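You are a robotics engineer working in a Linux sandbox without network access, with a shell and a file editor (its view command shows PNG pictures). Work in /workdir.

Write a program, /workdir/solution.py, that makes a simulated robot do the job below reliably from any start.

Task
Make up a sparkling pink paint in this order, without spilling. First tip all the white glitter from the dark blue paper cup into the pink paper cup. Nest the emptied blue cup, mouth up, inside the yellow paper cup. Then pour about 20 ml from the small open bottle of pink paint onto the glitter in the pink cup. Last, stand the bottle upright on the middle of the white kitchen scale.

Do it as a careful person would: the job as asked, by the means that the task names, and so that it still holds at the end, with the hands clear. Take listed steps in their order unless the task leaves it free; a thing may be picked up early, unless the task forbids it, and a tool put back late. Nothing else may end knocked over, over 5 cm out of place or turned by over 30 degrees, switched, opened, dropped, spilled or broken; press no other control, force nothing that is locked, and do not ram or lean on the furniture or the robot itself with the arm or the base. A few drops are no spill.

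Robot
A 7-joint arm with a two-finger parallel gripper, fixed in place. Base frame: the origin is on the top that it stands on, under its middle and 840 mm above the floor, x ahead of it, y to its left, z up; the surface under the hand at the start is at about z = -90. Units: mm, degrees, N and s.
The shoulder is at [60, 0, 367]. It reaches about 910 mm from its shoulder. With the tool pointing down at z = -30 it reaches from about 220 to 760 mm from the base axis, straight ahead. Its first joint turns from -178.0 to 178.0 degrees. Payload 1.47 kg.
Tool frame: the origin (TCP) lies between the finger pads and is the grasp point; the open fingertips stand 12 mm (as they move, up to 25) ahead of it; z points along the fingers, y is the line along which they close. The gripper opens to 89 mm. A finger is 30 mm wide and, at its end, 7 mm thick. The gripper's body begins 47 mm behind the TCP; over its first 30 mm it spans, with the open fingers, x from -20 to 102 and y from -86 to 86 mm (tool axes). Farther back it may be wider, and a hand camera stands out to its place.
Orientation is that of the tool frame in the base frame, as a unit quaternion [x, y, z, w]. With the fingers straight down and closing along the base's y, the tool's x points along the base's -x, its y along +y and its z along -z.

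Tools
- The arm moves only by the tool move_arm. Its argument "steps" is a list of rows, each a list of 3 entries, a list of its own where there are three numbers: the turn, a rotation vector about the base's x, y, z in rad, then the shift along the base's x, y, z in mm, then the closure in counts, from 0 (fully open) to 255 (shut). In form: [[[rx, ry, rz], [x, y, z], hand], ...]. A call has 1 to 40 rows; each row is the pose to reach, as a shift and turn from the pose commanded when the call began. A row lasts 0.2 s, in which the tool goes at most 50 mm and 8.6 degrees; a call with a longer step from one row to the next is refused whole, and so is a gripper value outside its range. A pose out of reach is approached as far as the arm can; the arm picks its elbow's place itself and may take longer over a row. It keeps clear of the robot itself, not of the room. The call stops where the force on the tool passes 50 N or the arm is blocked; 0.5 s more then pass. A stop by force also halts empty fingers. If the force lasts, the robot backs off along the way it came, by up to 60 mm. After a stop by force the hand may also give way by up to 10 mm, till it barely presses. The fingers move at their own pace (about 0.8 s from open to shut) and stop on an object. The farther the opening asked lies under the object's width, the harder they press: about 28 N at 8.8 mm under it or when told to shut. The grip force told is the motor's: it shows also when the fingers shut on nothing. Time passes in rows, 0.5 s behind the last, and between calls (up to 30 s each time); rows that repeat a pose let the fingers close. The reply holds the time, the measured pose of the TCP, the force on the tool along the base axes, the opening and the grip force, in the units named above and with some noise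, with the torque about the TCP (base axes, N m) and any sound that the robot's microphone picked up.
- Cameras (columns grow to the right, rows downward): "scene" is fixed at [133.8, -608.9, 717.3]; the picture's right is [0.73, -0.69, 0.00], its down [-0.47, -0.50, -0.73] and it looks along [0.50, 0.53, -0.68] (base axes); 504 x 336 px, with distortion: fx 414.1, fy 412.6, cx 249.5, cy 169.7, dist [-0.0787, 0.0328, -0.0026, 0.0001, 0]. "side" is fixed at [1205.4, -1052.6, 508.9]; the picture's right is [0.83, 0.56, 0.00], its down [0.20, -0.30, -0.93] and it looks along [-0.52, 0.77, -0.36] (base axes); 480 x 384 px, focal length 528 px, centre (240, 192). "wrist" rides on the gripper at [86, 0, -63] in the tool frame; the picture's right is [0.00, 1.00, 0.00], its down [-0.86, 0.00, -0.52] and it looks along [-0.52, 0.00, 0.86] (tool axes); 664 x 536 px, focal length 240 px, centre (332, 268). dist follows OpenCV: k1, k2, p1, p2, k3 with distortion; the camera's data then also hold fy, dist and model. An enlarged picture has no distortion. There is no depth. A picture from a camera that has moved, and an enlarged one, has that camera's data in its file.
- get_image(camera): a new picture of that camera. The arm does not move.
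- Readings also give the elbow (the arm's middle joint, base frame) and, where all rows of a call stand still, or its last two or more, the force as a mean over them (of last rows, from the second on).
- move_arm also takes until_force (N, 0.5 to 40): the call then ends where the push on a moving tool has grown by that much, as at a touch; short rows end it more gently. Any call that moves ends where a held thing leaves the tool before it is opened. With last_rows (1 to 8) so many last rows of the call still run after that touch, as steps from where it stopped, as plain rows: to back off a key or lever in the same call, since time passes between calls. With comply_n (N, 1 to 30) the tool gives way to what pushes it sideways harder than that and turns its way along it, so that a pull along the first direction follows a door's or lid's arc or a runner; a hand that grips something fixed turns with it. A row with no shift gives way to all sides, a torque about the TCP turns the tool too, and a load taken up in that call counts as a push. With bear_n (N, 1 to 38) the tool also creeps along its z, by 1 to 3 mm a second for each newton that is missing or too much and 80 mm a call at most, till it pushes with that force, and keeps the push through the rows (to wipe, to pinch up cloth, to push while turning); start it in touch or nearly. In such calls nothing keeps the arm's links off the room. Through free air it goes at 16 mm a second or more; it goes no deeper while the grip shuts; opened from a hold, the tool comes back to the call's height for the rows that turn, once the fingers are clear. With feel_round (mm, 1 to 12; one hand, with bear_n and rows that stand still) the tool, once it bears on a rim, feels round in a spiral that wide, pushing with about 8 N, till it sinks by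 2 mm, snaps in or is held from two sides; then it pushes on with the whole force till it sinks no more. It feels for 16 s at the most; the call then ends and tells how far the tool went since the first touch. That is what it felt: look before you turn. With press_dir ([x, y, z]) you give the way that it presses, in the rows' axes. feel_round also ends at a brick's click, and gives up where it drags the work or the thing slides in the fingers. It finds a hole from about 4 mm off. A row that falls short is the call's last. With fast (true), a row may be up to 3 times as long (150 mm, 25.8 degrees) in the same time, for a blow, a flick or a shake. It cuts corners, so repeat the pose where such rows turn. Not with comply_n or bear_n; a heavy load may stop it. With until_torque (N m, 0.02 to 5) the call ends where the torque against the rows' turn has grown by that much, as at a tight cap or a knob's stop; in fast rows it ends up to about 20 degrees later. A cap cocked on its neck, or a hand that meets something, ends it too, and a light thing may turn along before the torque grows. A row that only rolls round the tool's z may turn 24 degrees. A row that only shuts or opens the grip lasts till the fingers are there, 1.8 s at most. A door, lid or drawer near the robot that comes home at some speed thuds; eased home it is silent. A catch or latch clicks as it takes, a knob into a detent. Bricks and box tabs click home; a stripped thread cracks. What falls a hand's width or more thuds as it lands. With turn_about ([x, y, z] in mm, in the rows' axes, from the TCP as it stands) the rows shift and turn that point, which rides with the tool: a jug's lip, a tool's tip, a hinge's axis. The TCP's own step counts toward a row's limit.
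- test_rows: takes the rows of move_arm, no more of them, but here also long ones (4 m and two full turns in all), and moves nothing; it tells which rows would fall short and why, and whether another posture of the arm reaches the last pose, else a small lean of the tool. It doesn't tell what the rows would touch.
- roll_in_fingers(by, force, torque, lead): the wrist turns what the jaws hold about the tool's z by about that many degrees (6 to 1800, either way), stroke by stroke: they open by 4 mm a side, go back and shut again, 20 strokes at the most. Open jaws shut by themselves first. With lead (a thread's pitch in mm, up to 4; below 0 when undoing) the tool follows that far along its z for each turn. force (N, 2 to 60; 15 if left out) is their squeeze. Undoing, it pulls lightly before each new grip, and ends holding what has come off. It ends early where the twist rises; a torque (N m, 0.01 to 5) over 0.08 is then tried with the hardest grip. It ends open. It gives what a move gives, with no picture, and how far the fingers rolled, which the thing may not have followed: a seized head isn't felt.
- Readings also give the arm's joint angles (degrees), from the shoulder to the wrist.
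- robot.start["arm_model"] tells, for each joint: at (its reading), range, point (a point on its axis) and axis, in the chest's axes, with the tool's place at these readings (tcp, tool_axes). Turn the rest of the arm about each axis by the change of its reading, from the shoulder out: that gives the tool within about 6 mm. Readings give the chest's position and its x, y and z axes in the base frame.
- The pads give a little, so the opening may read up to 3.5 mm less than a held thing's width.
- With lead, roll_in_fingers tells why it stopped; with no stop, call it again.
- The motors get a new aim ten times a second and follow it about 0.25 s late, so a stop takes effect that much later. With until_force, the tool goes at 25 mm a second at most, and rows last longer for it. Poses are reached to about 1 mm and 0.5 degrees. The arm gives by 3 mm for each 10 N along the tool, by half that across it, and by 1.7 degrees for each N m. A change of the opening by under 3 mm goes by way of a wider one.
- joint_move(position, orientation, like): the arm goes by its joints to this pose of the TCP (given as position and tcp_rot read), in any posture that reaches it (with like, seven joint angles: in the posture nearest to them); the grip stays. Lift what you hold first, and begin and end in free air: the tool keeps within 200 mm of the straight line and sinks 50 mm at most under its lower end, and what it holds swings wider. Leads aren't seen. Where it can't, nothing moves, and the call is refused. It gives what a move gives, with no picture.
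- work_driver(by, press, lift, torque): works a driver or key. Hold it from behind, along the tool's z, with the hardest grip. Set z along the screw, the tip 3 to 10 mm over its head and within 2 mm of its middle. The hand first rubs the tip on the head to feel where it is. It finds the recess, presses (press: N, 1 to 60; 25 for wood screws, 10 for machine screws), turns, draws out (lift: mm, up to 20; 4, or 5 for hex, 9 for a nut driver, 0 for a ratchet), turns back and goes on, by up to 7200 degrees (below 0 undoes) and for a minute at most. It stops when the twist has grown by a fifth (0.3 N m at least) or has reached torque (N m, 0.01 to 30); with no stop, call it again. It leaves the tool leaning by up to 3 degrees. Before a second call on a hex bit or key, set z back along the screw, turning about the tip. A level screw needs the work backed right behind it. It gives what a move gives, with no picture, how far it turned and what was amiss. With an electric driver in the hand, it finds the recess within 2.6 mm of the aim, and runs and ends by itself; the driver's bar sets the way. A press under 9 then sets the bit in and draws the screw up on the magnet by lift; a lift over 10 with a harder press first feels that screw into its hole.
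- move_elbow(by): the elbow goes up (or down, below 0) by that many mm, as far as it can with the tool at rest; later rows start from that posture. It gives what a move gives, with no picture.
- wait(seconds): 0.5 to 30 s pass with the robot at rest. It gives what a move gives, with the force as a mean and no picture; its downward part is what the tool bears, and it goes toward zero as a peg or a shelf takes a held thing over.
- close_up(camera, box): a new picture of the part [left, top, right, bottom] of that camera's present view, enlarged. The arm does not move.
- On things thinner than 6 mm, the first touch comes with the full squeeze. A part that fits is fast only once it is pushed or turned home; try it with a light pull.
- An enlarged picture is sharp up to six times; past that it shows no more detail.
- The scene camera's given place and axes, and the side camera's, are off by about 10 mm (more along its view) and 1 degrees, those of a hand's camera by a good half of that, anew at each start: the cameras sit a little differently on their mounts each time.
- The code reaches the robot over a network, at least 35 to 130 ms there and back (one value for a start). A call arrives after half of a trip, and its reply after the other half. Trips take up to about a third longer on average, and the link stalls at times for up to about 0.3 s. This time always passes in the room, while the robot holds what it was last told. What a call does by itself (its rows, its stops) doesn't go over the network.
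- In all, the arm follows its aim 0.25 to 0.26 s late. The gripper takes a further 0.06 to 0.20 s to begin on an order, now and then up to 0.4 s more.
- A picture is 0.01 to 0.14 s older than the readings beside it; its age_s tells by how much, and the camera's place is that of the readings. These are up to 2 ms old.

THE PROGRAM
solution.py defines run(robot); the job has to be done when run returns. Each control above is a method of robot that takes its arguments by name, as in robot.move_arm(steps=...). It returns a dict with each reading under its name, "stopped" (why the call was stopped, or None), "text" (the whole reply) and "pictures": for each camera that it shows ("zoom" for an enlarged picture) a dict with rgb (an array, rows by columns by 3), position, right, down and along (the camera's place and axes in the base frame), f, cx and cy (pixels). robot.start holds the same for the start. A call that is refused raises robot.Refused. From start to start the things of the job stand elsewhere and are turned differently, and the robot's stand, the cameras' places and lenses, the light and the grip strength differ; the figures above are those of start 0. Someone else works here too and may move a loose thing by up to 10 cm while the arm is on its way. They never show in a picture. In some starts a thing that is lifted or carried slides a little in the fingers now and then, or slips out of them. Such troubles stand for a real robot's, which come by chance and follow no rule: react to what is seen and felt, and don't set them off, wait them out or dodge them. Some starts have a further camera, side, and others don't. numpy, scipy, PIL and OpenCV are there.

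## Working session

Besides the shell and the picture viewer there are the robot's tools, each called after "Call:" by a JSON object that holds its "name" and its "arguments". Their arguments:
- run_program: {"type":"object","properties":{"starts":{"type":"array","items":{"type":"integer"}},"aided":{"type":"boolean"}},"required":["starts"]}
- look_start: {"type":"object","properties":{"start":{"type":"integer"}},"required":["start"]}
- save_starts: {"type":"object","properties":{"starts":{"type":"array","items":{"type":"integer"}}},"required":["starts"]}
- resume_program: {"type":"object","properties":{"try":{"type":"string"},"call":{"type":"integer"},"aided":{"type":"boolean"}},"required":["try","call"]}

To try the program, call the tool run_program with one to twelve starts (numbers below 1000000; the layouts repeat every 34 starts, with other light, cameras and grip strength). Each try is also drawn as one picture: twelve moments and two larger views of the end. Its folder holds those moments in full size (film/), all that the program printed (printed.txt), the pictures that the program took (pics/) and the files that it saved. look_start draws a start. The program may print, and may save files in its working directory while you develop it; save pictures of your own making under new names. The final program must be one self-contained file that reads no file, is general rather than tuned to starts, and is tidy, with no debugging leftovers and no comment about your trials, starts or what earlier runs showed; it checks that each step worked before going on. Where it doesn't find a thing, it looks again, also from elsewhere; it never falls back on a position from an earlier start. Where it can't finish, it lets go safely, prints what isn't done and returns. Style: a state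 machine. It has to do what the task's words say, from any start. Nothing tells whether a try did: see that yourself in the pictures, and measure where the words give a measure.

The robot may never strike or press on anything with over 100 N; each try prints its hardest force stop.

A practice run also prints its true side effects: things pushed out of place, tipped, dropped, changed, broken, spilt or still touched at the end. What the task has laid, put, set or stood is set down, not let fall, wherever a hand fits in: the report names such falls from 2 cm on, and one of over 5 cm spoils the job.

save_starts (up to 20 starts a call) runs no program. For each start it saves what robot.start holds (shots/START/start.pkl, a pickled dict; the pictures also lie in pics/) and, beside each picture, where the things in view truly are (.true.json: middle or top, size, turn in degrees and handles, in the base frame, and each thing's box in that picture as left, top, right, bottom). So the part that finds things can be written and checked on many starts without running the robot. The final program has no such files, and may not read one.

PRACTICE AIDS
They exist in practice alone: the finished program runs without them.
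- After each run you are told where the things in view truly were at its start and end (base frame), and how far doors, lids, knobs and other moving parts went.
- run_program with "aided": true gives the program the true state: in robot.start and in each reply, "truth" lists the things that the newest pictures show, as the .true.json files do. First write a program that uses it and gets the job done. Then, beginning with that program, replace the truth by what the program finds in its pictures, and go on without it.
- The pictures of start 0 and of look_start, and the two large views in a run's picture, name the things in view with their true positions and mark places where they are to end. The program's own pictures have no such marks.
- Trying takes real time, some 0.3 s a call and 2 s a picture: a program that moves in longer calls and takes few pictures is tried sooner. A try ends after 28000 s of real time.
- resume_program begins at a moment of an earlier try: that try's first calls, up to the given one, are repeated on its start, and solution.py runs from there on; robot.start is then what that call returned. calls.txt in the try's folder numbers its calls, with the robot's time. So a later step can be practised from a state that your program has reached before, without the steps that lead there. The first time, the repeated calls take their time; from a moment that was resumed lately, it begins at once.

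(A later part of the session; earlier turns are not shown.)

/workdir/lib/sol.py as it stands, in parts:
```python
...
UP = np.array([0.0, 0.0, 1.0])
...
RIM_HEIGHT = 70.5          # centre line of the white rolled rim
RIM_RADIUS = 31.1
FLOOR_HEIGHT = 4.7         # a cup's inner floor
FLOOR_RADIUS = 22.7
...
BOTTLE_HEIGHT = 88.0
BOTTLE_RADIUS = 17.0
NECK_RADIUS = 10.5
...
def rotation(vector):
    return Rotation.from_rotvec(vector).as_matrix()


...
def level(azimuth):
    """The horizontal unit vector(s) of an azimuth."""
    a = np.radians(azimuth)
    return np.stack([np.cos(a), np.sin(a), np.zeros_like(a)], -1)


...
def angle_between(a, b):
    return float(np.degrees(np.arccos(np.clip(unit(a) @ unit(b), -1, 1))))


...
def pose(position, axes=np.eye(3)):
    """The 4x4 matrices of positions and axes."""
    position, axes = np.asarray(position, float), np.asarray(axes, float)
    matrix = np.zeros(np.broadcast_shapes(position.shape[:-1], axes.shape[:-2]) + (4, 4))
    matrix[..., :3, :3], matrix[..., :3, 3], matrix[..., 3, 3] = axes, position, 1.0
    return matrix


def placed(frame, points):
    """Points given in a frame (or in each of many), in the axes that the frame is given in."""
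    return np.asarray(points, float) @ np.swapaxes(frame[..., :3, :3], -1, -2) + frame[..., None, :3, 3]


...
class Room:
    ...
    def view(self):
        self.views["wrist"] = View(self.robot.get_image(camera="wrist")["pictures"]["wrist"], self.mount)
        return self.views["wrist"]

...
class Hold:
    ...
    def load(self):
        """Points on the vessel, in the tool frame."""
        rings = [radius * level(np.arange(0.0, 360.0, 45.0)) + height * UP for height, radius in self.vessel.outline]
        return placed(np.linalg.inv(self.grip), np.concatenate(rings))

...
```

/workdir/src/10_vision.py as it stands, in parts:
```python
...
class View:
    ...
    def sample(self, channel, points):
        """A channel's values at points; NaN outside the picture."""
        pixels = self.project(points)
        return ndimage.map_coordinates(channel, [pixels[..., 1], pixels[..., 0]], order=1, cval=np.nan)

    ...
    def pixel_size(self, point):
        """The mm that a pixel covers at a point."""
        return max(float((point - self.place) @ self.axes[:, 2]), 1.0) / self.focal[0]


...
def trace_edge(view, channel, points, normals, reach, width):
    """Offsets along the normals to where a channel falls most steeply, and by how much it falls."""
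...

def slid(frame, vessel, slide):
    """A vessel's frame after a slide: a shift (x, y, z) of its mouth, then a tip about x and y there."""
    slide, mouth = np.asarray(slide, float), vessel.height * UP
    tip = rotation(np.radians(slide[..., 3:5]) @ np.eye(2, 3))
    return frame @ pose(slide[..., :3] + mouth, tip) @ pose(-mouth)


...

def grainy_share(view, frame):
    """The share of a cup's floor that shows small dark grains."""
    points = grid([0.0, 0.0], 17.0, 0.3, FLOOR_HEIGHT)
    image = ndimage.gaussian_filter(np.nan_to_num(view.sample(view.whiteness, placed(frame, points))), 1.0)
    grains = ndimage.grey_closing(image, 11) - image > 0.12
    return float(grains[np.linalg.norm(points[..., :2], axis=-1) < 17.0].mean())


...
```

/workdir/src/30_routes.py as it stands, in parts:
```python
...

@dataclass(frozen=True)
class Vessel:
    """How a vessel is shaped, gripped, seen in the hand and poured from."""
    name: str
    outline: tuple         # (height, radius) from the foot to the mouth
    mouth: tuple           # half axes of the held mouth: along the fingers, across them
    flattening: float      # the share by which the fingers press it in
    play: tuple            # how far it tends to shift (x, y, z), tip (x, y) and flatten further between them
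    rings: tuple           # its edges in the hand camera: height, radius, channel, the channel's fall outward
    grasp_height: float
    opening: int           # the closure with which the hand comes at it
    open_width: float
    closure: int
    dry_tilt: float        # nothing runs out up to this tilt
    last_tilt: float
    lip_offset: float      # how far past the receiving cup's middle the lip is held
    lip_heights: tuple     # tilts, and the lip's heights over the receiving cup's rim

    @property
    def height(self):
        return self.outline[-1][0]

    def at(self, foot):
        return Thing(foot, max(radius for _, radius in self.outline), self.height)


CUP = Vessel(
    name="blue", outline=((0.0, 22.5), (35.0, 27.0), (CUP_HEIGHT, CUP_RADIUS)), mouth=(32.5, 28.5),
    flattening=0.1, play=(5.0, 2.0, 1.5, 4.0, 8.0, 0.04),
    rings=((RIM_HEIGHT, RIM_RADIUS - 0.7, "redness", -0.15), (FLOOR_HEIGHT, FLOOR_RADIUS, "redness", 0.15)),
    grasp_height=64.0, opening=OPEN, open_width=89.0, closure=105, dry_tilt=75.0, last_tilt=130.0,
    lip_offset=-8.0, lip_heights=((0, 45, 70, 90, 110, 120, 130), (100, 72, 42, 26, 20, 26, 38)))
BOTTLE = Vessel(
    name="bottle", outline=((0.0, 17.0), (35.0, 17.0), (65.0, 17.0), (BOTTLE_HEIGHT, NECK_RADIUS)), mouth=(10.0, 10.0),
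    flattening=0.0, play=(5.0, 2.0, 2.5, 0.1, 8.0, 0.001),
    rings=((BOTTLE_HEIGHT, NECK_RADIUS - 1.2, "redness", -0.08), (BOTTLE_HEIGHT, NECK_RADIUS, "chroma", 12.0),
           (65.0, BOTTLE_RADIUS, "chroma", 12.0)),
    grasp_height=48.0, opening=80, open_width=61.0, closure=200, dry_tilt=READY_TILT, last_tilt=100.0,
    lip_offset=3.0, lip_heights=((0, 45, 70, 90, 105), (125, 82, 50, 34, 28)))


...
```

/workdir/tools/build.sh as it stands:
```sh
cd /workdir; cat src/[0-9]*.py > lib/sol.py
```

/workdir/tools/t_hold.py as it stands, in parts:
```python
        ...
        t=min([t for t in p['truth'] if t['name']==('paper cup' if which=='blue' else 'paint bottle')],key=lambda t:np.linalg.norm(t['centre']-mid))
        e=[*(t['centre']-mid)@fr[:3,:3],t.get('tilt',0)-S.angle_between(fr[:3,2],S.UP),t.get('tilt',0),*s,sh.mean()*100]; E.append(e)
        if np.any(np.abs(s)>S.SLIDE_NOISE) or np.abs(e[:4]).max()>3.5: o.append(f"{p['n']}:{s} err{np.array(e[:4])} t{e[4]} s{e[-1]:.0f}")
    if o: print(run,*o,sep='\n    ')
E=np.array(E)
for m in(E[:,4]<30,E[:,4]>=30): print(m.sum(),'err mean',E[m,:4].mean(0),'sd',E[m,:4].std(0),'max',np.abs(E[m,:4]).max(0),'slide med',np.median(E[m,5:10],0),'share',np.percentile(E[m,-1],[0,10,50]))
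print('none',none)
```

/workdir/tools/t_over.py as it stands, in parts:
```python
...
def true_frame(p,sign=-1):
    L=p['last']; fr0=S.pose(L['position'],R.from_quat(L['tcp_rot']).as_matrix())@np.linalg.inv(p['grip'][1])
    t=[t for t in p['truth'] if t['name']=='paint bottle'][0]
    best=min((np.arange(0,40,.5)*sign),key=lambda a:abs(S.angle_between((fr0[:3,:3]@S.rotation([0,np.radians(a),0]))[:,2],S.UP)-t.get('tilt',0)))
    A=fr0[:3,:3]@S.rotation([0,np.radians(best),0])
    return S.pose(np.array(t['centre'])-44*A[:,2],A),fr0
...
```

View /workdir/view/a.png

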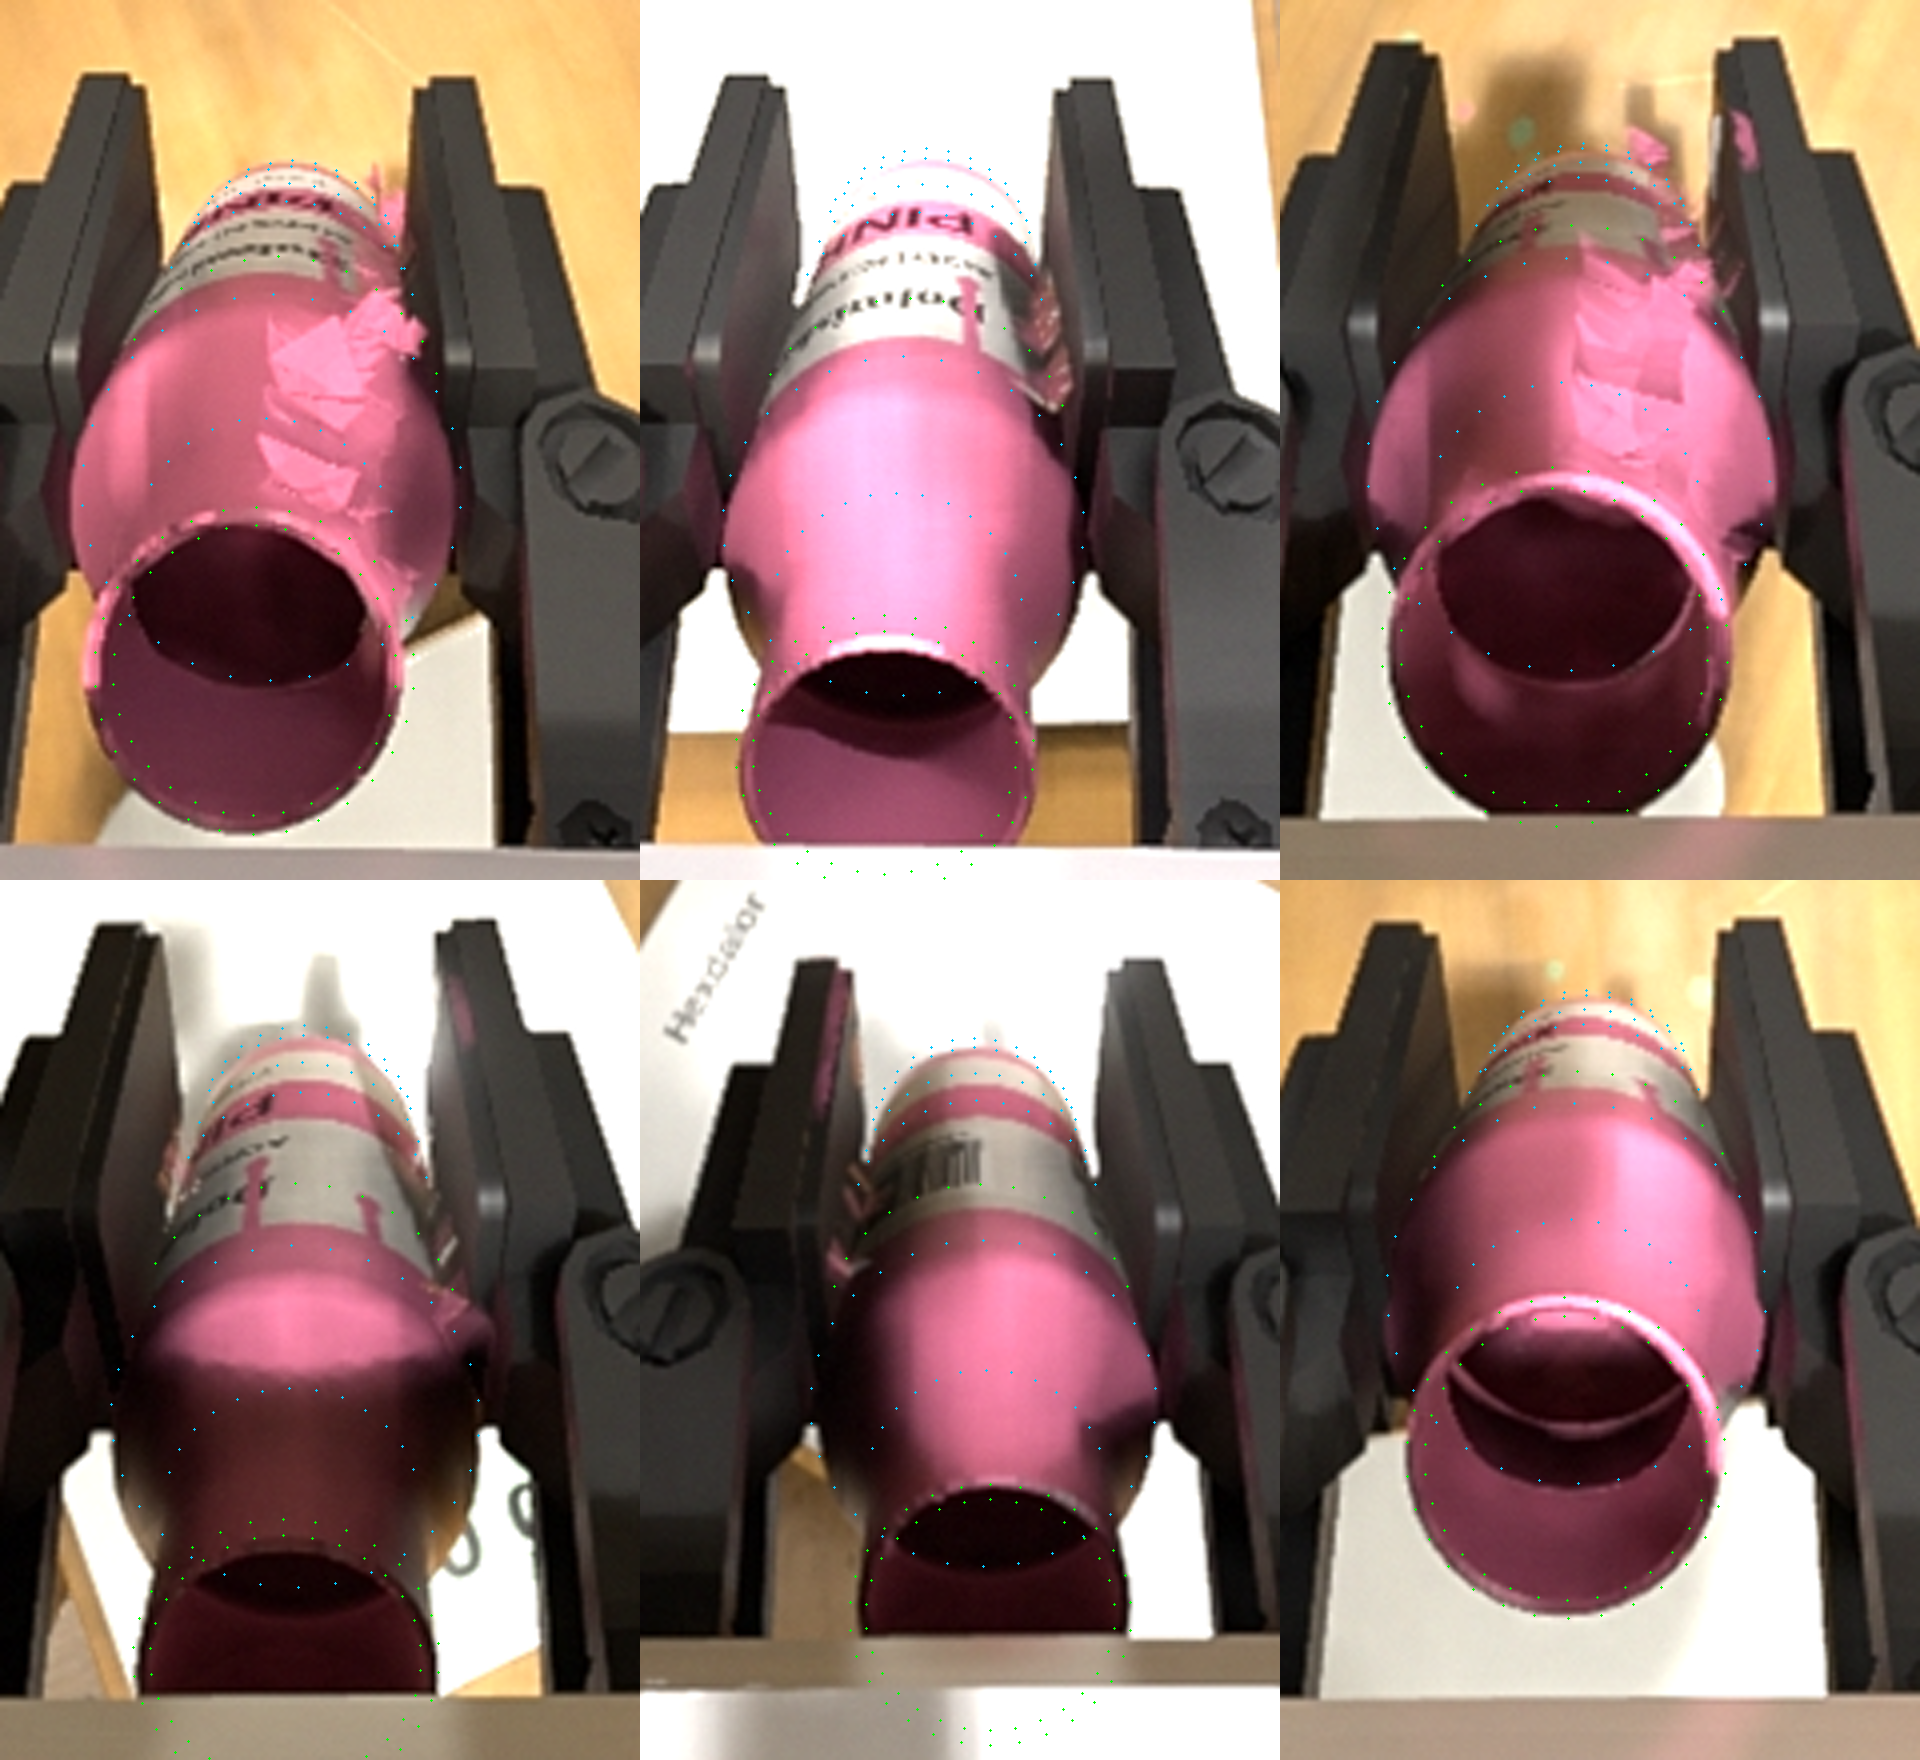

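```bash
cd /workdir; python3 - <<'EOF'
p='src/10_vision.py'; s=open(p).read()
a=s.index('def slid(frame'); b=s.index('def grainy_share')
new='''@dataclass(frozen=True)
class Ring:
    """A circle on a vessel across which a channel of the picture falls outward.

    It shows only where the camera stands within `sight` outside the circle's tangent.
    """
    height: float
    radius: float
    channel: str
    fall: float
    sight: tuple = (-np.inf, np.inf)

    def points(self, frame, outward, margin=0.0):
        return placed(frame, (self.radius + margin) * outward + self.height * UP)

    def shows(self, eye, outward):
        outside = np.sum(eye * outward, -1) - self.radius
        return (self.sight[0] < outside) & (outside < self.sight[1])


def slid(frame, vessel, slide):
    """A vessel's frame after a slide: a shift (x, y, z) of its mouth, then a tip about x and y there."""
    slide, mouth = np.asarray(slide, float), vessel.height * UP
    tip = rotation(np.radians(slide[..., 3:5]) @ np.eye(2, 3))
    return frame @ pose(slide[..., :3] + mouth, tip) @ pose(-mouth)


def flattened(vessel, slide):
    """The stretch of a held vessel's rings; a slide's last entry is added to the usual flattening."""
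    return np.array([1.0, 1.0 - vessel.flattening - slide[5], 1.0])


def rarity(vessel, slide):
    return 0.02 * np.abs(slide / vessel.play).sum(-1)


def search_slide(view, frame, vessel, slides, rings):
    """The one of many slides that lays some of the vessel's rings best on the picture's edges."""
    slides = np.array(list(slides), float)
    frames, outward = slid(frame, vessel, slides), level(np.arange(0.0, 360.0, 10.0)) * flattened(vessel, slides[0])
    eyes, score = placed(np.linalg.inv(frames), [view.place]), -rarity(vessel, slides)
    for ring in rings:
        inside, outside = (view.sample(getattr(view, ring.channel), ring.points(frames, outward, d)) for d in (-1, 1))
        score += np.mean(np.tanh(np.nan_to_num(inside - outside) / (2 * ring.fall)) * ring.shows(eyes, outward), 1)
    return slides[score.argmax()]


def refine_slide(view, frame, vessel, slide):
    """Fits a slide to the edges near a guess; also gives the share of each ring that was found."""
    outward, rings = level(np.arange(0.0, 360.0, 7.5)), vessel.mouth_rings + vessel.body_rings
    for reach in (6.5, 4.0, 2.7):
        guess, edges = slid(frame, vessel, slide), []
        normals = outward @ guess[:3, :3].T
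        for ring in rings:
            points = ring.points(guess, outward * flattened(vessel, slide))
            size = view.pixel_size(points.mean(0))
            offset, strength = trace_edge(view, np.sign(ring.fall) * getattr(view, ring.channel), points, normals,
                                          reach * size, 2.0 * size)
            found = (strength > abs(ring.fall)) & ring.shows(placed(np.linalg.inv(guess), [view.place]), outward)
            edges.append((points + offset[:, None] * normals)[found])

        def misfits(v):
            inward = np.linalg.inv(slid(frame, vessel, v))
            eye = placed(inward, [view.place])[0]
            for ring, points in zip(rings, edges):
                rays = placed(inward, points) - eye
                hits = (eye + rays * (ring.height - eye[2]) / rays[:, 2:]) / flattened(vessel, v)
                yield (np.linalg.norm(hits[:, :2], axis=1) - ring.radius) * view.focal[0] / (eye[2] - ring.height)

        slide = least_squares(lambda v: np.concatenate([*misfits(v), v / vessel.play]), slide,
                              loss="cauchy", f_scale=0.7, x_scale=vessel.play).x
    return slide, np.array([np.exp(-(misfit / 1.2) ** 2).sum() / len(outward) for misfit in misfits(slide)])


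def find_slide(view, frame, vessel):
    """How far a held vessel has slid from its supposed frame, or None if it is not seen in the hand."""
    mouths = [search_slide(view, frame, vessel, itertools.product(range(-30, 17), range(-4, 5), [z], [0], [0], [0]),
                           vessel.mouth_rings) for z in range(-15, 10, 3)]
    rolls = np.arange(-12, 13, 1.5) if vessel.flattening else [0]
    whole = search_slide(view, frame, vessel, [(*mouth[:3], roll, pitch, 0) for mouth in mouths for roll in rolls
                                               for pitch in range(-30, 31)], vessel.mouth_rings + vessel.body_rings)
    fits = [refine_slide(view, frame, vessel, guess) for guess in (whole, np.zeros(6))]
    slide, shares = max(fits, key=lambda fit: fit[1].sum() - rarity(vessel, fit[0]))
    mouth, body = np.split(shares, [len(vessel.mouth_rings)])
    return slide[:5] if min(mouth.mean(), body.sum()) > 0.15 and mouth.mean() + body.sum() > 0.6 else None


'''
s=s[:a]+new+s[b:]
open(p,'w').write(s)
p='src/30_routes.py'; s=open(p).read()
s=s.replace('''    rings: tuple           # its edges in the hand camera: height, radius, channel, the channel's fall outward
''','''    mouth_rings: tuple
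    body_rings: tuple
''')
s=s.replace('''    rings=((RIM_HEIGHT, RIM_RADIUS - 0.7, "redness", -0.15), (FLOOR_HEIGHT, FLOOR_RADIUS, "redness", 0.15)),
''','''    mouth_rings=(Ring(RIM_HEIGHT, RIM_RADIUS - 0.7, "redness", -0.15),),
    body_rings=(Ring(FLOOR_HEIGHT, FLOOR_RADIUS, "redness", 0.15),),
''')
s=s.replace('''    rings=((BOTTLE_HEIGHT, NECK_RADIUS - 1.2, "redness", -0.08), (BOTTLE_HEIGHT, NECK_RADIUS, "chroma", 12.0),
           (65.0, BOTTLE_RADIUS, "chroma", 12.0)),
''','''    mouth_rings=(Ring(BOTTLE_HEIGHT, NECK_RADIUS - 1.2, "redness", -0.08), Ring(BOTTLE_HEIGHT, NECK_RADIUS, "chroma", 12.0)),
    body_rings=(Ring(65.0, BOTTLE_RADIUS, "chroma", 12.0, (-np.inf, 3.0)),
                Ring(53.0, BOTTLE_RADIUS, "chroma", 12.0, (3.0, np.inf)),
                Ring(28.0, BOTTLE_RADIUS, "chroma", -12.0, (10.0, np.inf))),
''')
open(p,'w').write(s)
p='tools/t_hold.py'; s=open(p).read()
s=s.replace("if np.any(np.abs(s)>S.SLIDE_NOISE) or np.abs(e[:4]).max()>3.5: o.append(f\"{p['n']}:{s} err{np.array(e[:4])} t{e[4]} s{e[-1]:.0f}\")","if (os.environ.get('V') and np.any(np.abs(s)>S.SLIDE_NOISE)) or np.abs(e[:4]).max()>4.5: o.append(f\"{p['n']}:{s} err{np.array(e[:4])} t{e[4]} s{(sh*100).astype(int)}\")")
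open(p,'w').write(s)
EOF
sh tools/build.sh; time V=1 python3 tools/t_hold.py bottle 026_start7 026_start17 026_start18 027_start17 027_start18 2>&1 | cut -c1-150 | tail -100
```

```text
026_start7
    124:[-4.8 -1.4 -2.8  0.  -2. ] err[ 1.8  0.7  0.1 -2.3] t51 s[68 52 46  0  0]
    132:[-17.7   0.6  -7.9  -0.  -13.8] err[ 0.9 -0.7  0.2  1.2] t15 s[60 63 21  4 25]
    136:[-17.5   0.1  -6.5   0.  -12.2] err[ 1.4 -0.8 -1.   2.7] t15 s[63 18 22 21  0]
    140:[-17.8   0.4  -7.3  -0.  -13.6] err[ 1.7 -0.7  0.3  1.2] t15 s[60 65 22  6 25]
    144:[-17.6   0.2  -7.4  -0.  -13.6] err[ 1.  -0.7  0.7  1.2] t15 s[52 66 22  6 22]
    149:[-17.7  -0.9  -7.2  -0.  -13.4] err[ 1.4  0.7  0.1 -1.8] t41 s[31 41  2  5 22]
    157:[-22.6  -0.2 -11.6  -0.  -17.6] err[ 2.6 -0.6  1.3  1.4] t19 s[44 53 16  4 28]
    161:[-21.9   0.1 -11.   -0.  -17.4] err[ 0.7 -0.8  0.6  1.4] t19 s[43 43 17  3 26]
    165:[-22.3   0.9 -11.   -0.  -17.4] err[ 2.2 -0.7  0.1  1.6] t19 s[57 48 19  6 30]
    169:[-22.1  -0.4 -11.2   0.  -17.7] err[ 1.4 -0.8  0.9  1.3] t19 s[43 52 16  4 28]
    174:[-24.2  -0.8 -13.4  -0.  -17.6] err[ 4.   0.2  2.2 -3.8] t35 s[33 31  4 22  0]
    182:[-23.9   0.5 -12.5  -0.  -19.5] err[ 1.7 -0.4  1.5  1.4] t21 s[40 34 19  3 28]
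    186:[-23.7   0.1 -12.    0.  -19.3] err[ 1.5 -1.   0.9  1.8] t21 s[36 27 18  2 27]
    190:[-23.8   0.4 -11.2   0.  -16.6] err[ 4.  -1.  -0.4  4.4] t21 s[49 24 21 27  0]
    194:[-23.4  -0.2 -13.5   0.  -19.7] err[ 1.6 -0.   1.6  1.3] t21 s[38 39  6  5 26]
    197:[-27.5   0.  -14.1   0.  -17.1] err[ 4.8  0.2 -0.9  5. ] t22 s[45 14 10 22  0]
    199:[-25.6  -1.1 -12.7  -0.  -27.2] err[-5.2  0.1 -1.3 -5.2] t22 s[54 23 11  3 16]
    202:[-25.9  -0.5 -12.5  -0.  -27.4] err[-5.4 -0.3 -1.2 -5.2] t22 s[54 22 13  3 18]
    206:[-27.   -0.1 -15.6   0.  -20.7] err[ 2.3 -0.5  0.9  2.2] t23 s[41 30 15  2 28]
    210:None[[43, 13, 3, 20, 0], [21, 7, 11, 0, 0]]
    213:[-26.1   0.3 -14.9   0.  -20.2] err[ 1.6 -0.2  0.9  1.7] t22 s[33 22 23  4 30]
    215:[-25.2  -0.3 -11.6   0.  -19. ] err[ 0.7  0.2 -2.4  2.9] t22 s[48 14  3  4 27]
    218:[-25.2  -0.7 -11.2   0.  -19.1] err[ 0.6 -0.2 -2.4  3. ] t22 s[48 11  4  3 26]
    222:None[[51, 9, 0, 2, 26], [18, 11, 14, 0, 0]]
    225:None[[32, 23, 6, 12, 4], [14, 5, 11, 0, 0]]
    227:None[[20, 30, 9, 12, 0], [23, 7, 14, 0, 0]]
    230:[-28.6  -0.1 -17.8   0.  -20.2] err[ 1.6 -0.9  0.5  2.7] t23 s[41 22 16  4 30]
    234:None[[12, 26, 9, 13, 9], [16, 18, 7, 0, 0]]
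    237:None[[24, 0, 0, 0, 0], [18, 0, 0, 0, 0]]
026_start17
    107:[-3.2 -1.7 -2.7 -0.  -0.1] err[1.  0.4 0.6 1.8] t2 s[72 49 45 13  0]
    111:[-3.5 -0.7 -2.9 -0.  -0.2] err[1.4 0.6 0.3 1.8] t2 s[72 49 46 10  0]
    116:[-8.5 -0.  -5.3 -0.  -4.5] err[ 1.3 -0.1  1.4 -1.3] t50 s[40 53 14  8 16]
    141:[-7.3 -1.1 -4.  -0.  -5.1] err[ 2.8  0.7 -1.2  4.6] t10 s[53 27 18 33  0]
    145:[-14.7  -1.5 -12.4  -0.   -8.8] err[4.4 0.9 3.5 3.3] t12 s[39 21 16 26  0]
    148:[ 1.9 -0.8  0.2  0.  -1.6] err[-8.8  0.  -9.2 12.2] t14 s[22 30  6 14 15]
    150:[ 1.9 -0.5  0.4  0.  -1.6] err[-8.8  0.3 -9.7 12.2] t14 s[25 26  5 14 15]
    153:None[[20, 22, 2, 10, 6], [15, 11, 6, 13, 10]]
    157:None[[9, 30, 6, 12, 14], [7, 30, 7, 12, 14]]
    160:None[[19, 33, 10, 11, 11], [21, 32, 0, 13, 17]]
    162:[ 0.2 -1.5  3.7  0.  -2.3] err[-11.2   0.  -16.6  14.1] t16 s[26 19  9 12 16]
    165:[ 0.2 -1.2  2.9 -0.  -2.1] err[-11.6  -0.2 -15.7  13.5] t15 s[24 26  7 14 16]
    169:None[[19, 22, 8, 12, 13], [3, 32, 3, 13, 15]]
    172:[ 0.2 -0.6  3.5 -0.  -1.9] err[-11.6  -0.2 -16.1  13.7] t16 s[28 21  8 15 15]
    174:[-0.1 -0.8  1.8 -0.  -1.7] err[-11.   -0.2 -14.6  13.9] t16 s[15 25  9 15 16]
    177:None[[18, 27, 6, 14, 15], [6, 37, 1, 15, 17]]
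    181:None[[26, 0, 0, 0, 0], [12, 0, 0, 0, 0]]
026_start18
    107:[-14.3   0.1  -6.7   0.   -6.7] err[ 1.6 -0.3  1.1  1.3] t8 s[58 59 23  6 18]
    111:[-14.6  -0.2  -7.    0.   -6.9] err[1.6 0.3 1.  0.9] t8 s[38 63 23  4 20]
    115:[-14.3   1.1  -6.7  -0.   -6.7] err[0.9 0.1 0.1 1.1] t8 s[57 57 21  7 19]
    119:[-13.4  -1.2  -6.3  -0.   -6.7] err[ 0.8 -0.2  0.5  1.3] t8 s[44 71 20  4 19]
    124:[-13.9   1.   -6.9  -0.   -5.6] err[ 2.  -1.2  1.2 -1.4] t49 s[35 48 11 20  2]
    132:[-16.3   0.7  -8.3  -0.   -9.2] err[1.5 0.2 1.1 0.9] t10 s[40 58 15  6 26]
    136:[-17.4   0.4  -9.    0.   -9.5] err[2.1 0.1 1.7 0.5] t10 s[40 53 15  9 26]
    140:[-20.2   1.2  -8.9   0.   -8.2] err[ 3.2 -0.2 -0.5  3.9] t12 s[43 29  9 28  0]
    144:[-19.4  -0.4  -7.9  -0.   -9.7] err[ 0.8 -0.4 -1.4  2.3] t12 s[39 24 11  2 25]
    149:None[[16, 8, 5, 11, 0], [22, 8, 0, 0, 0]]
    157:None[[9, 38, 0, 12, 0], [10, 14, 9, 0, 0]]
    161:None[[19, 23, 3, 11, 0], [18, 13, 10, 0, 0]]
    164:None[[27, 11, 4, 6, 15], [16, 18, 5, 0, 0]]
    166:None[[15, 22, 9, 11, 6], [21, 14, 7, 0, 0]]
    169:None[[17, 16, 9, 12, 10], [16, 19, 3, 0, 0]]
    173:None[[21, 18, 6, 11, 1], [18, 6, 4, 0, 0]]
    176:None[[11, 37, 2, 11, 0], [23, 6, 4, 0, 0]]
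    178:None[[28, 13, 3, 11, 13], [28, 4, 3, 0, 0]]
    181:None[[29, 16, 2, 12, 13], [27, 4, 0, 0, 0]]
    185:None[[21, 0, 0, 0, 0], [13, 0, 0, 0, 0]]
027_start17
    166:[-4.4 -0.6 -2.5 -0.  -0.2] err[2.  0.6 0.1 1.8] t2 s[82 52 49 13  0]
    171:[-4.1  0.4 -3.1 -0.   0.4] err[ 2.4 -0.7 -0.2 -1.4] t54 s[66 52 39 13  0]
    179:[-5.1 -1.6 -7.7  0.  -1.1] err[ 2.4  0.4 -0.2  2.1] t3 s[85 61 43 14  0]
    180:[-5.3 -1.1 -8.2  0.  -1.1] err[2.4 0.9 0.2 2.1] t3 s[86 55 44 14  0]
    193:[-9.1  0.4 -7.4  0.  -6.3] err[2.4 0.8 2.8 0.9] t7 s[38 76 12  7 25]
027_start18
    111:[-4.1  0.1 -2.   0.  -0.6] err[ 0.6 -0.1  0.1  1.5] t2 s[71 55 59  2  0]
    114:[-3.3  0.5 -1.9 -0.  -0.8] err[-0.2 -0.1  0.4  1.2] t2 s[68 72 59  0  0]
    115:[-3.1  0.2 -1.8 -0.  -0.6] err[ 1.1 -0.5  0.3  1.3] t2 s[68 69 61  0  0]
    147:[-5.8  1.1 -6.7  0.  -5.1] err[ 0.8 -1.4  0.3 -1.1] t49 s[60 61  4  7 14]
    155:[-8.9 -0.4 -7.  -0.  -6.2] err[ 2.  -0.2 -1.9  3.8] t10 s[58 36 19 21  0]
    156:[-8.8 -0.4 -6.4 -0.  -7.7] err[ 0.6 -0.2 -2.5  2.3] t10 s[57 34 11  3 23]
    193:[-3.7  0.7 -1.9  0.  -3.9] err[ 2.2 -0.1  1.7  1. ] t5 s[32 71  4  5 27]
106 err mean [ 0.6  0.  -0.6  1.4] sd [3.  0.6 3.4 3.3] max [11.6  1.1 16.6 14.1] slide med [-1.  -0.1 -1.8  0.  -1.3] share [16.4 21.4 36.9]
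17 err mean [ 1.3 -0.4 -0.1 -1.5] sd [1.  0.8 1.1 0.8] max [4.  1.7 2.5 3.8] slide med [-0.4  0.1 -1.2 -0.   0.4] share [18.5 20.2 34.5]
none 23
real	0m33.062s
user	0m33.135s
sys	0m0.117s
```

```bash
cd /workdir; nproc; cat > tools/t_ring.py <<'EOF'
import sys; sys.path.insert(0,'/workdir/lib'); sys.path.insert(0,'/workdir/tools')
import numpy as np, sol as S, spy
from t_over import true_frame
from scipy.optimize import least_squares
np.set_printoptions(precision=2,suppress=True,linewidth=200)
ves=S.BOTTLE; rings=ves.mouth_rings+ves.body_rings; D=[]
out=S.level(np.arange(0,360,7.5))
for run in('026_start7','026_start17','026_start18','027_start18','027_start17','026_start9','026_start15','024_start10'):
  for p in spy.load(run):
    if not p['grip'] or p['cam']!='wrist' or p['grip'][0]!='bottle': continue
    fr,fr0=true_frame(p)
    if S.angle_between(fr0[:3,2],S.UP)>12 or np.linalg.norm(fr[:3,3]-fr0[:3,3])>40: continue
    v=spy.view(run,p); E=[]
    for r in rings:
        pts=r.points(fr,out); n=out@fr[:3,:3].T; size=v.pixel_size(pts.mean(0))
        o,s=S.trace_edge(v,np.sign(r.fall)*getattr(v,r.channel),pts,n,7*size,2*size)
        E.append((pts+o[:,None]*n)[(s>abs(r.fall)*1.3)&r.shows(S.placed(np.linalg.inv(fr),[v.place]),out)])
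    D.append((run,v,fr,E))
print(len(D)); runs=sorted({d[0] for d in D})
def res(x):
    R=x[:10].reshape(5,2); o=[]
    for k,(run,v,fr,E) in enumerate(D):
        d=x[10+5*k:15+5*k]; f=fr@S.pose(d[:3]+44*S.UP,S.rotation(np.radians([d[3],d[4],0])))@S.pose(-44*S.UP); inv=np.linalg.inv(f); eye=S.placed(inv,[v.place])[0]
        for (h,r),P in zip(R,E):
            rays=S.placed(inv,P)-eye; hit=eye+rays*(h-eye[2])/rays[:,2:]
            o.append((np.linalg.norm(hit[:,:2],axis=1)-r)*240/(eye[2]-h)*.4)
        o.append(d/[1,1,1,.5,.7]*.4)
    return np.concatenate(o)
x0=np.r_[np.array([(r.height,r.radius) for r in rings]).ravel(),np.zeros(5*len(D))]
from scipy.sparse import lil_matrix
n=len(res(x0)); J=lil_matrix((n,len(x0))); J[:,:10]=1; i=0
for k,d in enumerate(D):
    m=sum(map(len,d[3]))+5; J[i:i+m,10+5*k:15+5*k]=1; i+=m
f=least_squares(res,x0,loss='cauchy',f_scale=.35,jac_sparsity=J,max_nfev=60)
print(f.x[:10].reshape(5,2)); d=f.x[10:].reshape(-1,5); print(d.mean(0),d.std(0))
EOF
python3 tools/t_ring.py
```

```text
2
157
[[87.94  9.35]
 [87.48 10.54]
 [66.94 16.74]
 [54.3  15.81]
 [28.72 15.72]]
[-0.04  0.01  0.02 -0.    0.01] [0.36 0.36 0.14 0.2  0.23]
```

```bash
cd /workdir; python3 - <<'EOF'
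p='src/30_routes.py'; s=open(p).read()
a=s.index('    mouth_rings=(Ring(BOTTLE_HEIGHT'); b=s.index('    grasp_height=48.0')
s=s[:a]+'''    mouth_rings=(Ring(BOTTLE_HEIGHT, 9.35, "redness", -0.08), Ring(87.5, NECK_RADIUS, "chroma", 12.0)),
    body_rings=(Ring(67.0, 16.75, "chroma", 12.0, (-np.inf, 5.0)),      # the shoulder, then two edges of the label
                Ring(54.3, 15.8, "chroma", 12.0, (8.0, np.inf)), Ring(28.7, 15.7, "chroma", -12.0, (12.0, np.inf))),
'''+s[b:]
open(p,'w').write(s)
EOF
sh tools/build.sh; time python3 tools/t_hold.py bottle 026 027 024 2>&1 | cut -c1-150 | tail -70
```

```text
026_start17
    150:None[[16, 25, 1, 12, 4], [16, 10, 6, 0, 0]]
    153:[-18.4  -1.4 -18.   -0.  -15.5] err[ 3.2  0.3  6.6 -1.7] t14 s[45 11  2 21 25]
    157:None[[12, 29, 6, 10, 15], [3, 27, 9, 10, 16]]
    160:[ 1.9 -0.2  6.6 -0.  -2.8] err[-12.2  -0.4 -18.   12.5] t15 s[20 33 10 10 14]
    162:None[[14, 22, 11, 8, 18], [30, 31, 9, 10, 0]]
    165:[ 0.7 -0.7  4.6 -0.  -3.2] err[-13.3  -0.7 -17.2  12.4] t15 s[19 29  6 11 18]
    169:None[[20, 19, 8, 9, 17], [21, 36, 6, 10, 0]]
    172:[ 0.6  0.   4.7 -0.  -3. ] err[-13.3  -0.9 -17.1  12.5] t16 s[21 30  9 11 16]
    174:None[[20, 26, 3, 12, 14], [21, 24, 8, 5, 17]]
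    177:None[[19, 29, 7, 10, 15], [17, 25, 6, 10, 15]]
    181:None[[22, 0, 0, 0, 2], [12, 0, 0, 0, 0]]
026_start18
    164:None[[22, 25, 5, 11, 4], [15, 18, 4, 0, 0]]
    166:None[[18, 23, 3, 11, 0], [21, 19, 9, 0, 0]]
    169:None[[19, 24, 1, 11, 0], [18, 17, 2, 0, 0]]
    173:None[[20, 23, 9, 13, 8], [21, 8, 8, 0, 0]]
    176:None[[25, 29, 4, 11, 0], [23, 9, 4, 0, 0]]
    178:None[[26, 14, 4, 9, 15], [29, 4, 2, 0, 0]]
    181:None[[27, 14, 2, 9, 15], [29, 6, 3, 0, 0]]
    185:None[[21, 0, 0, 2, 0], [16, 0, 0, 0, 0]]
026_start7
    202:[-25.5  -0.7 -11.6  -0.6 -28.4] err[-7.   0.4 -1.7 -6.3] t22 s[50 16  9  0 20]
    225:None[[17, 8, 2, 4, 15], [19, 9, 13, 0, 0]]
    234:None[[17, 25, 8, 10, 11], [23, 14, 6, 0, 0]]
    237:None[[24, 0, 0, 0, 0], [19, 0, 0, 0, 0]]
312 err mean [-0.2 -0.2 -0.2 -0.1] sd [1.5 0.7 1.9 1.4] max [13.3  1.7 18.  12.5] slide med [ 0.1  0.1 -0.7  0.  -0.1] share [17.  32.9 40.8]
55 err mean [-0.  -0.2 -0.3 -0.2] sd [0.9 0.9 1.1 0.6] max [2.4 2.1 3.  2.2] slide med [ 0.1 -0.  -0.7 -0.   0.1] share [19.7 28.8 40.8]
none 18
real	1m32.334s
user	1m31.632s
sys	0m0.661s
```

```bash
cd /workdir; python3 - <<'EOF'
p='tools/t_hold.py'; s=open(p).read()
s=s.replace("*s,sh.mean()*100]","*s,(sh[:len(ves.mouth_rings)].mean()+sh[len(ves.mouth_rings):].sum())*100]").replace("np.percentile(E[m,-1],[0,10,50])","np.sort(E[m,-1])[:14].astype(int)")
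open(p,'w').write(s)
EOF
(python3 tools/t_hold.py bottle 026 027 024 2>&1 | cut -c1-220 | tail -3) & (time python3 tools/t_hold.py blue 026 027 024 020 2>&1 | cut -c1-220 | tail -60); wait
```

```text
312 err mean [-0.2 -0.2 -0.2 -0.1] sd [1.5 0.7 1.9 1.4] max [13.3  1.7 18.  12.5] slide med [ 0.1  0.1 -0.7  0.  -0.1] share [60 62 63 63 64 67 68 73 75 78 81 81 87 91]
55 err mean [-0.  -0.2 -0.3 -0.2] sd [0.9 0.9 1.1 0.6] max [2.4 2.1 3.  2.2] slide med [ 0.1 -0.  -0.7 -0.   0.1] share [ 72  73  80  82  91  97  99 100 101 110 113 118 120 121]
none 18
026_start14
    54:[-0.4 -0.6  5.7  1.1 -1.8] err[ 0.   0.1 -5.5  1.9] t26 s[68 41]
026_start16
    54:[-0.4 -0.3  4.7  1.8 -3.1] err[-1.2 -0.9 -4.8  3.1] t26 s[58 34]
026_start17
    34:[ 0.1 -1.  -5.  -0.3 -1. ] err[-0.1  1.   5.1 -1. ] t0 s[77 69]
    65:[ 0.5  0.6 -4.6 -2.3  0.5] err[0.7 0.4 5.1 0.8] t3 s[68 77]
    68:[ 0.7  0.5 -4.5 -2.4  0.5] err[0.6 0.4 4.6 0.8] t3 s[69 79]
026_start2
    35:[ 1.  -1.2 -4.2 -0.1 -0.6] err[-1.8  0.1  5.5 -0.5] t0 s[63 74]
    38:[ 1.  -1.2 -5.2 -0.3 -1. ] err[-1.2  1.4  6.6 -1.1] t0 s[66 72]
    51:[ 0.9 -2.1 -4.3 -0.1 -0.5] err[-1.1  1.4  5.3 -0.5] t0 s[62 84]
    69:[ 0.8 -1.3 -4.5 -0.1 -0.7] err[-1.1  1.   5.1 -0.6] t0 s[61 73]
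027_start17
    34:[ 0.5 -0.5 -5.1  0.3 -0.1] err[-0.1  0.7  4.8 -0.4] t0 s[78 71]
    37:[-2.3 -0.5 -6.2 -0.1 -3.2] err[ 1.4 -0.1  4.8 -0.4] t3 s[75 81]
    50:[-2.  -0.8 -6.5 -0.2 -3.1] err[1.3 0.4 4.5 0.1] t3 s[74 79]
    54:[-2.   0.3 -1.   0.1 -2.7] err[1.8 0.8 6.  0. ] t20 s[71 46]
    58:[-1.8  0.  -0.3  0.2 -2.9] err[ 1.2  0.7  5.1 -0. ] t3 s[72 84]
    62:[-1.9 -0.  -0.2  0.1 -2.8] err[1.4 1.2 4.7 0. ] t3 s[68 72]
    68:[ 0.2  0.6  0.3  0.1 -0.2] err[ 1.1  0.2  4.8 -0.4] t0 s[68 81]
027_start18
    34:[ 0.9  0.6 -5.4 -0.2 -0.2] err[-0.4 -0.7  4.6 -0.2] t0 s[55 69]
024_start0
    29:[ 2.2  0.8 -5.7  1.1  0.8] err[-0.1  0.3  5.3 -1.4] t0 s[50 74]
024_start12
    42:[ 0.8 -0.9  3.7 -3.7 -3.6] err[-2.4  0.5 -6.5  1.9] t7 s[51 40]
    43:[ 0.1 -0.6  3.  -4.  -4.1] err[-2.   0.3 -5.7  1.4] t7 s[47 39]
    45:[ 0.6 -1.9  4.3 -3.  -3.2] err[-2.6  1.1 -7.2  2.5] t7 s[52 47]
    46:[ 0.2 -1.4  3.7 -3.7 -3.8] err[-2.6  1.  -6.6  1.7] t7 s[52 39]
    47:[ 1.3 -2.1  4.7 -2.9 -2.8] err[-3.   1.3 -7.6  2.9] t7 s[47 46]
    48:[ 0.8 -2.1  4.1 -3.  -3.2] err[-2.7  1.2 -6.9  2.6] t7 s[47 47]
    50:[-2.   2.3 -7.5 -6.3 -3.4] err[ 1.3 -1.1  4.7 -0.3] t7 s[42 69]
    52:[-0.  -1.1 -0.6 -1.7  0.4] err[ 0.2 -0.3 -2.   7.1] t9 s[43 17]
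020_start1
    28:[ 1.9 -0.  -4.8  0.1 -0.6] err[-0.2 -0.4  5.4  0.5] t1 s[70 61]
    33:[ 2.1  0.5 -5.1  0.3  0. ] err[ 0.6 -2.   5.4  0.1] t60 s[71 62]
    36:[ 1.9  0.1 -4.8 -0.2  0.2] err[ 0.6 -1.3  6.2 -0.1] t130 s[69 56]
    39:[ 1.9 -0.1 -4.7  0.1 -0.2] err[ 0.6 -1.2  5.4  0.8] t1 s[68 78]
020_start2
    30:[-0.1 -0.2 -1.9 -0.2 -1.6] err[-1.3 -0.3  4.6 -1.5] t0 s[53 75]
    36:[ 1.3  0.5 -5.8  0.6 -0.2] err[-2.1 -0.9  7.5 -0.1] t130 s[52 77]
    43:[ 0.9 -0.4 -5.9  0.2 -0.6] err[-1.5  0.4  6.8  0.2] t1 s[60 73]
020_start4
    33:[ 6.7  1.6 -9.7 -0.1  1.9] err[-4.1 -1.   9.7 -1.8] t60 s[35 60]
218 err mean [ 0.1 -0.1  0.  -0.5] sd [0.9 0.8 2.8 1.1] max [3.  1.9 7.6 7.1] slide med [ 0.  -0.1 -0.  -0.1 -1. ] share [ 60  87  92  92  92  93  94  94 100 101 102 102 103 103]
41 err mean [-0.3 -0.4  0.6  0.9] sd [1.  0.8 2.8 0.9] max [4.1 3.  9.7 2.5] slide med [ 0.4  0.4 -0.2 -0.  -1.2] share [ 72  86  92  96  97  99 100 101 101 102 102 103 104 104]
none 0
real	2m3.766s
user	1m46.693s
sys	0m6.084s
```

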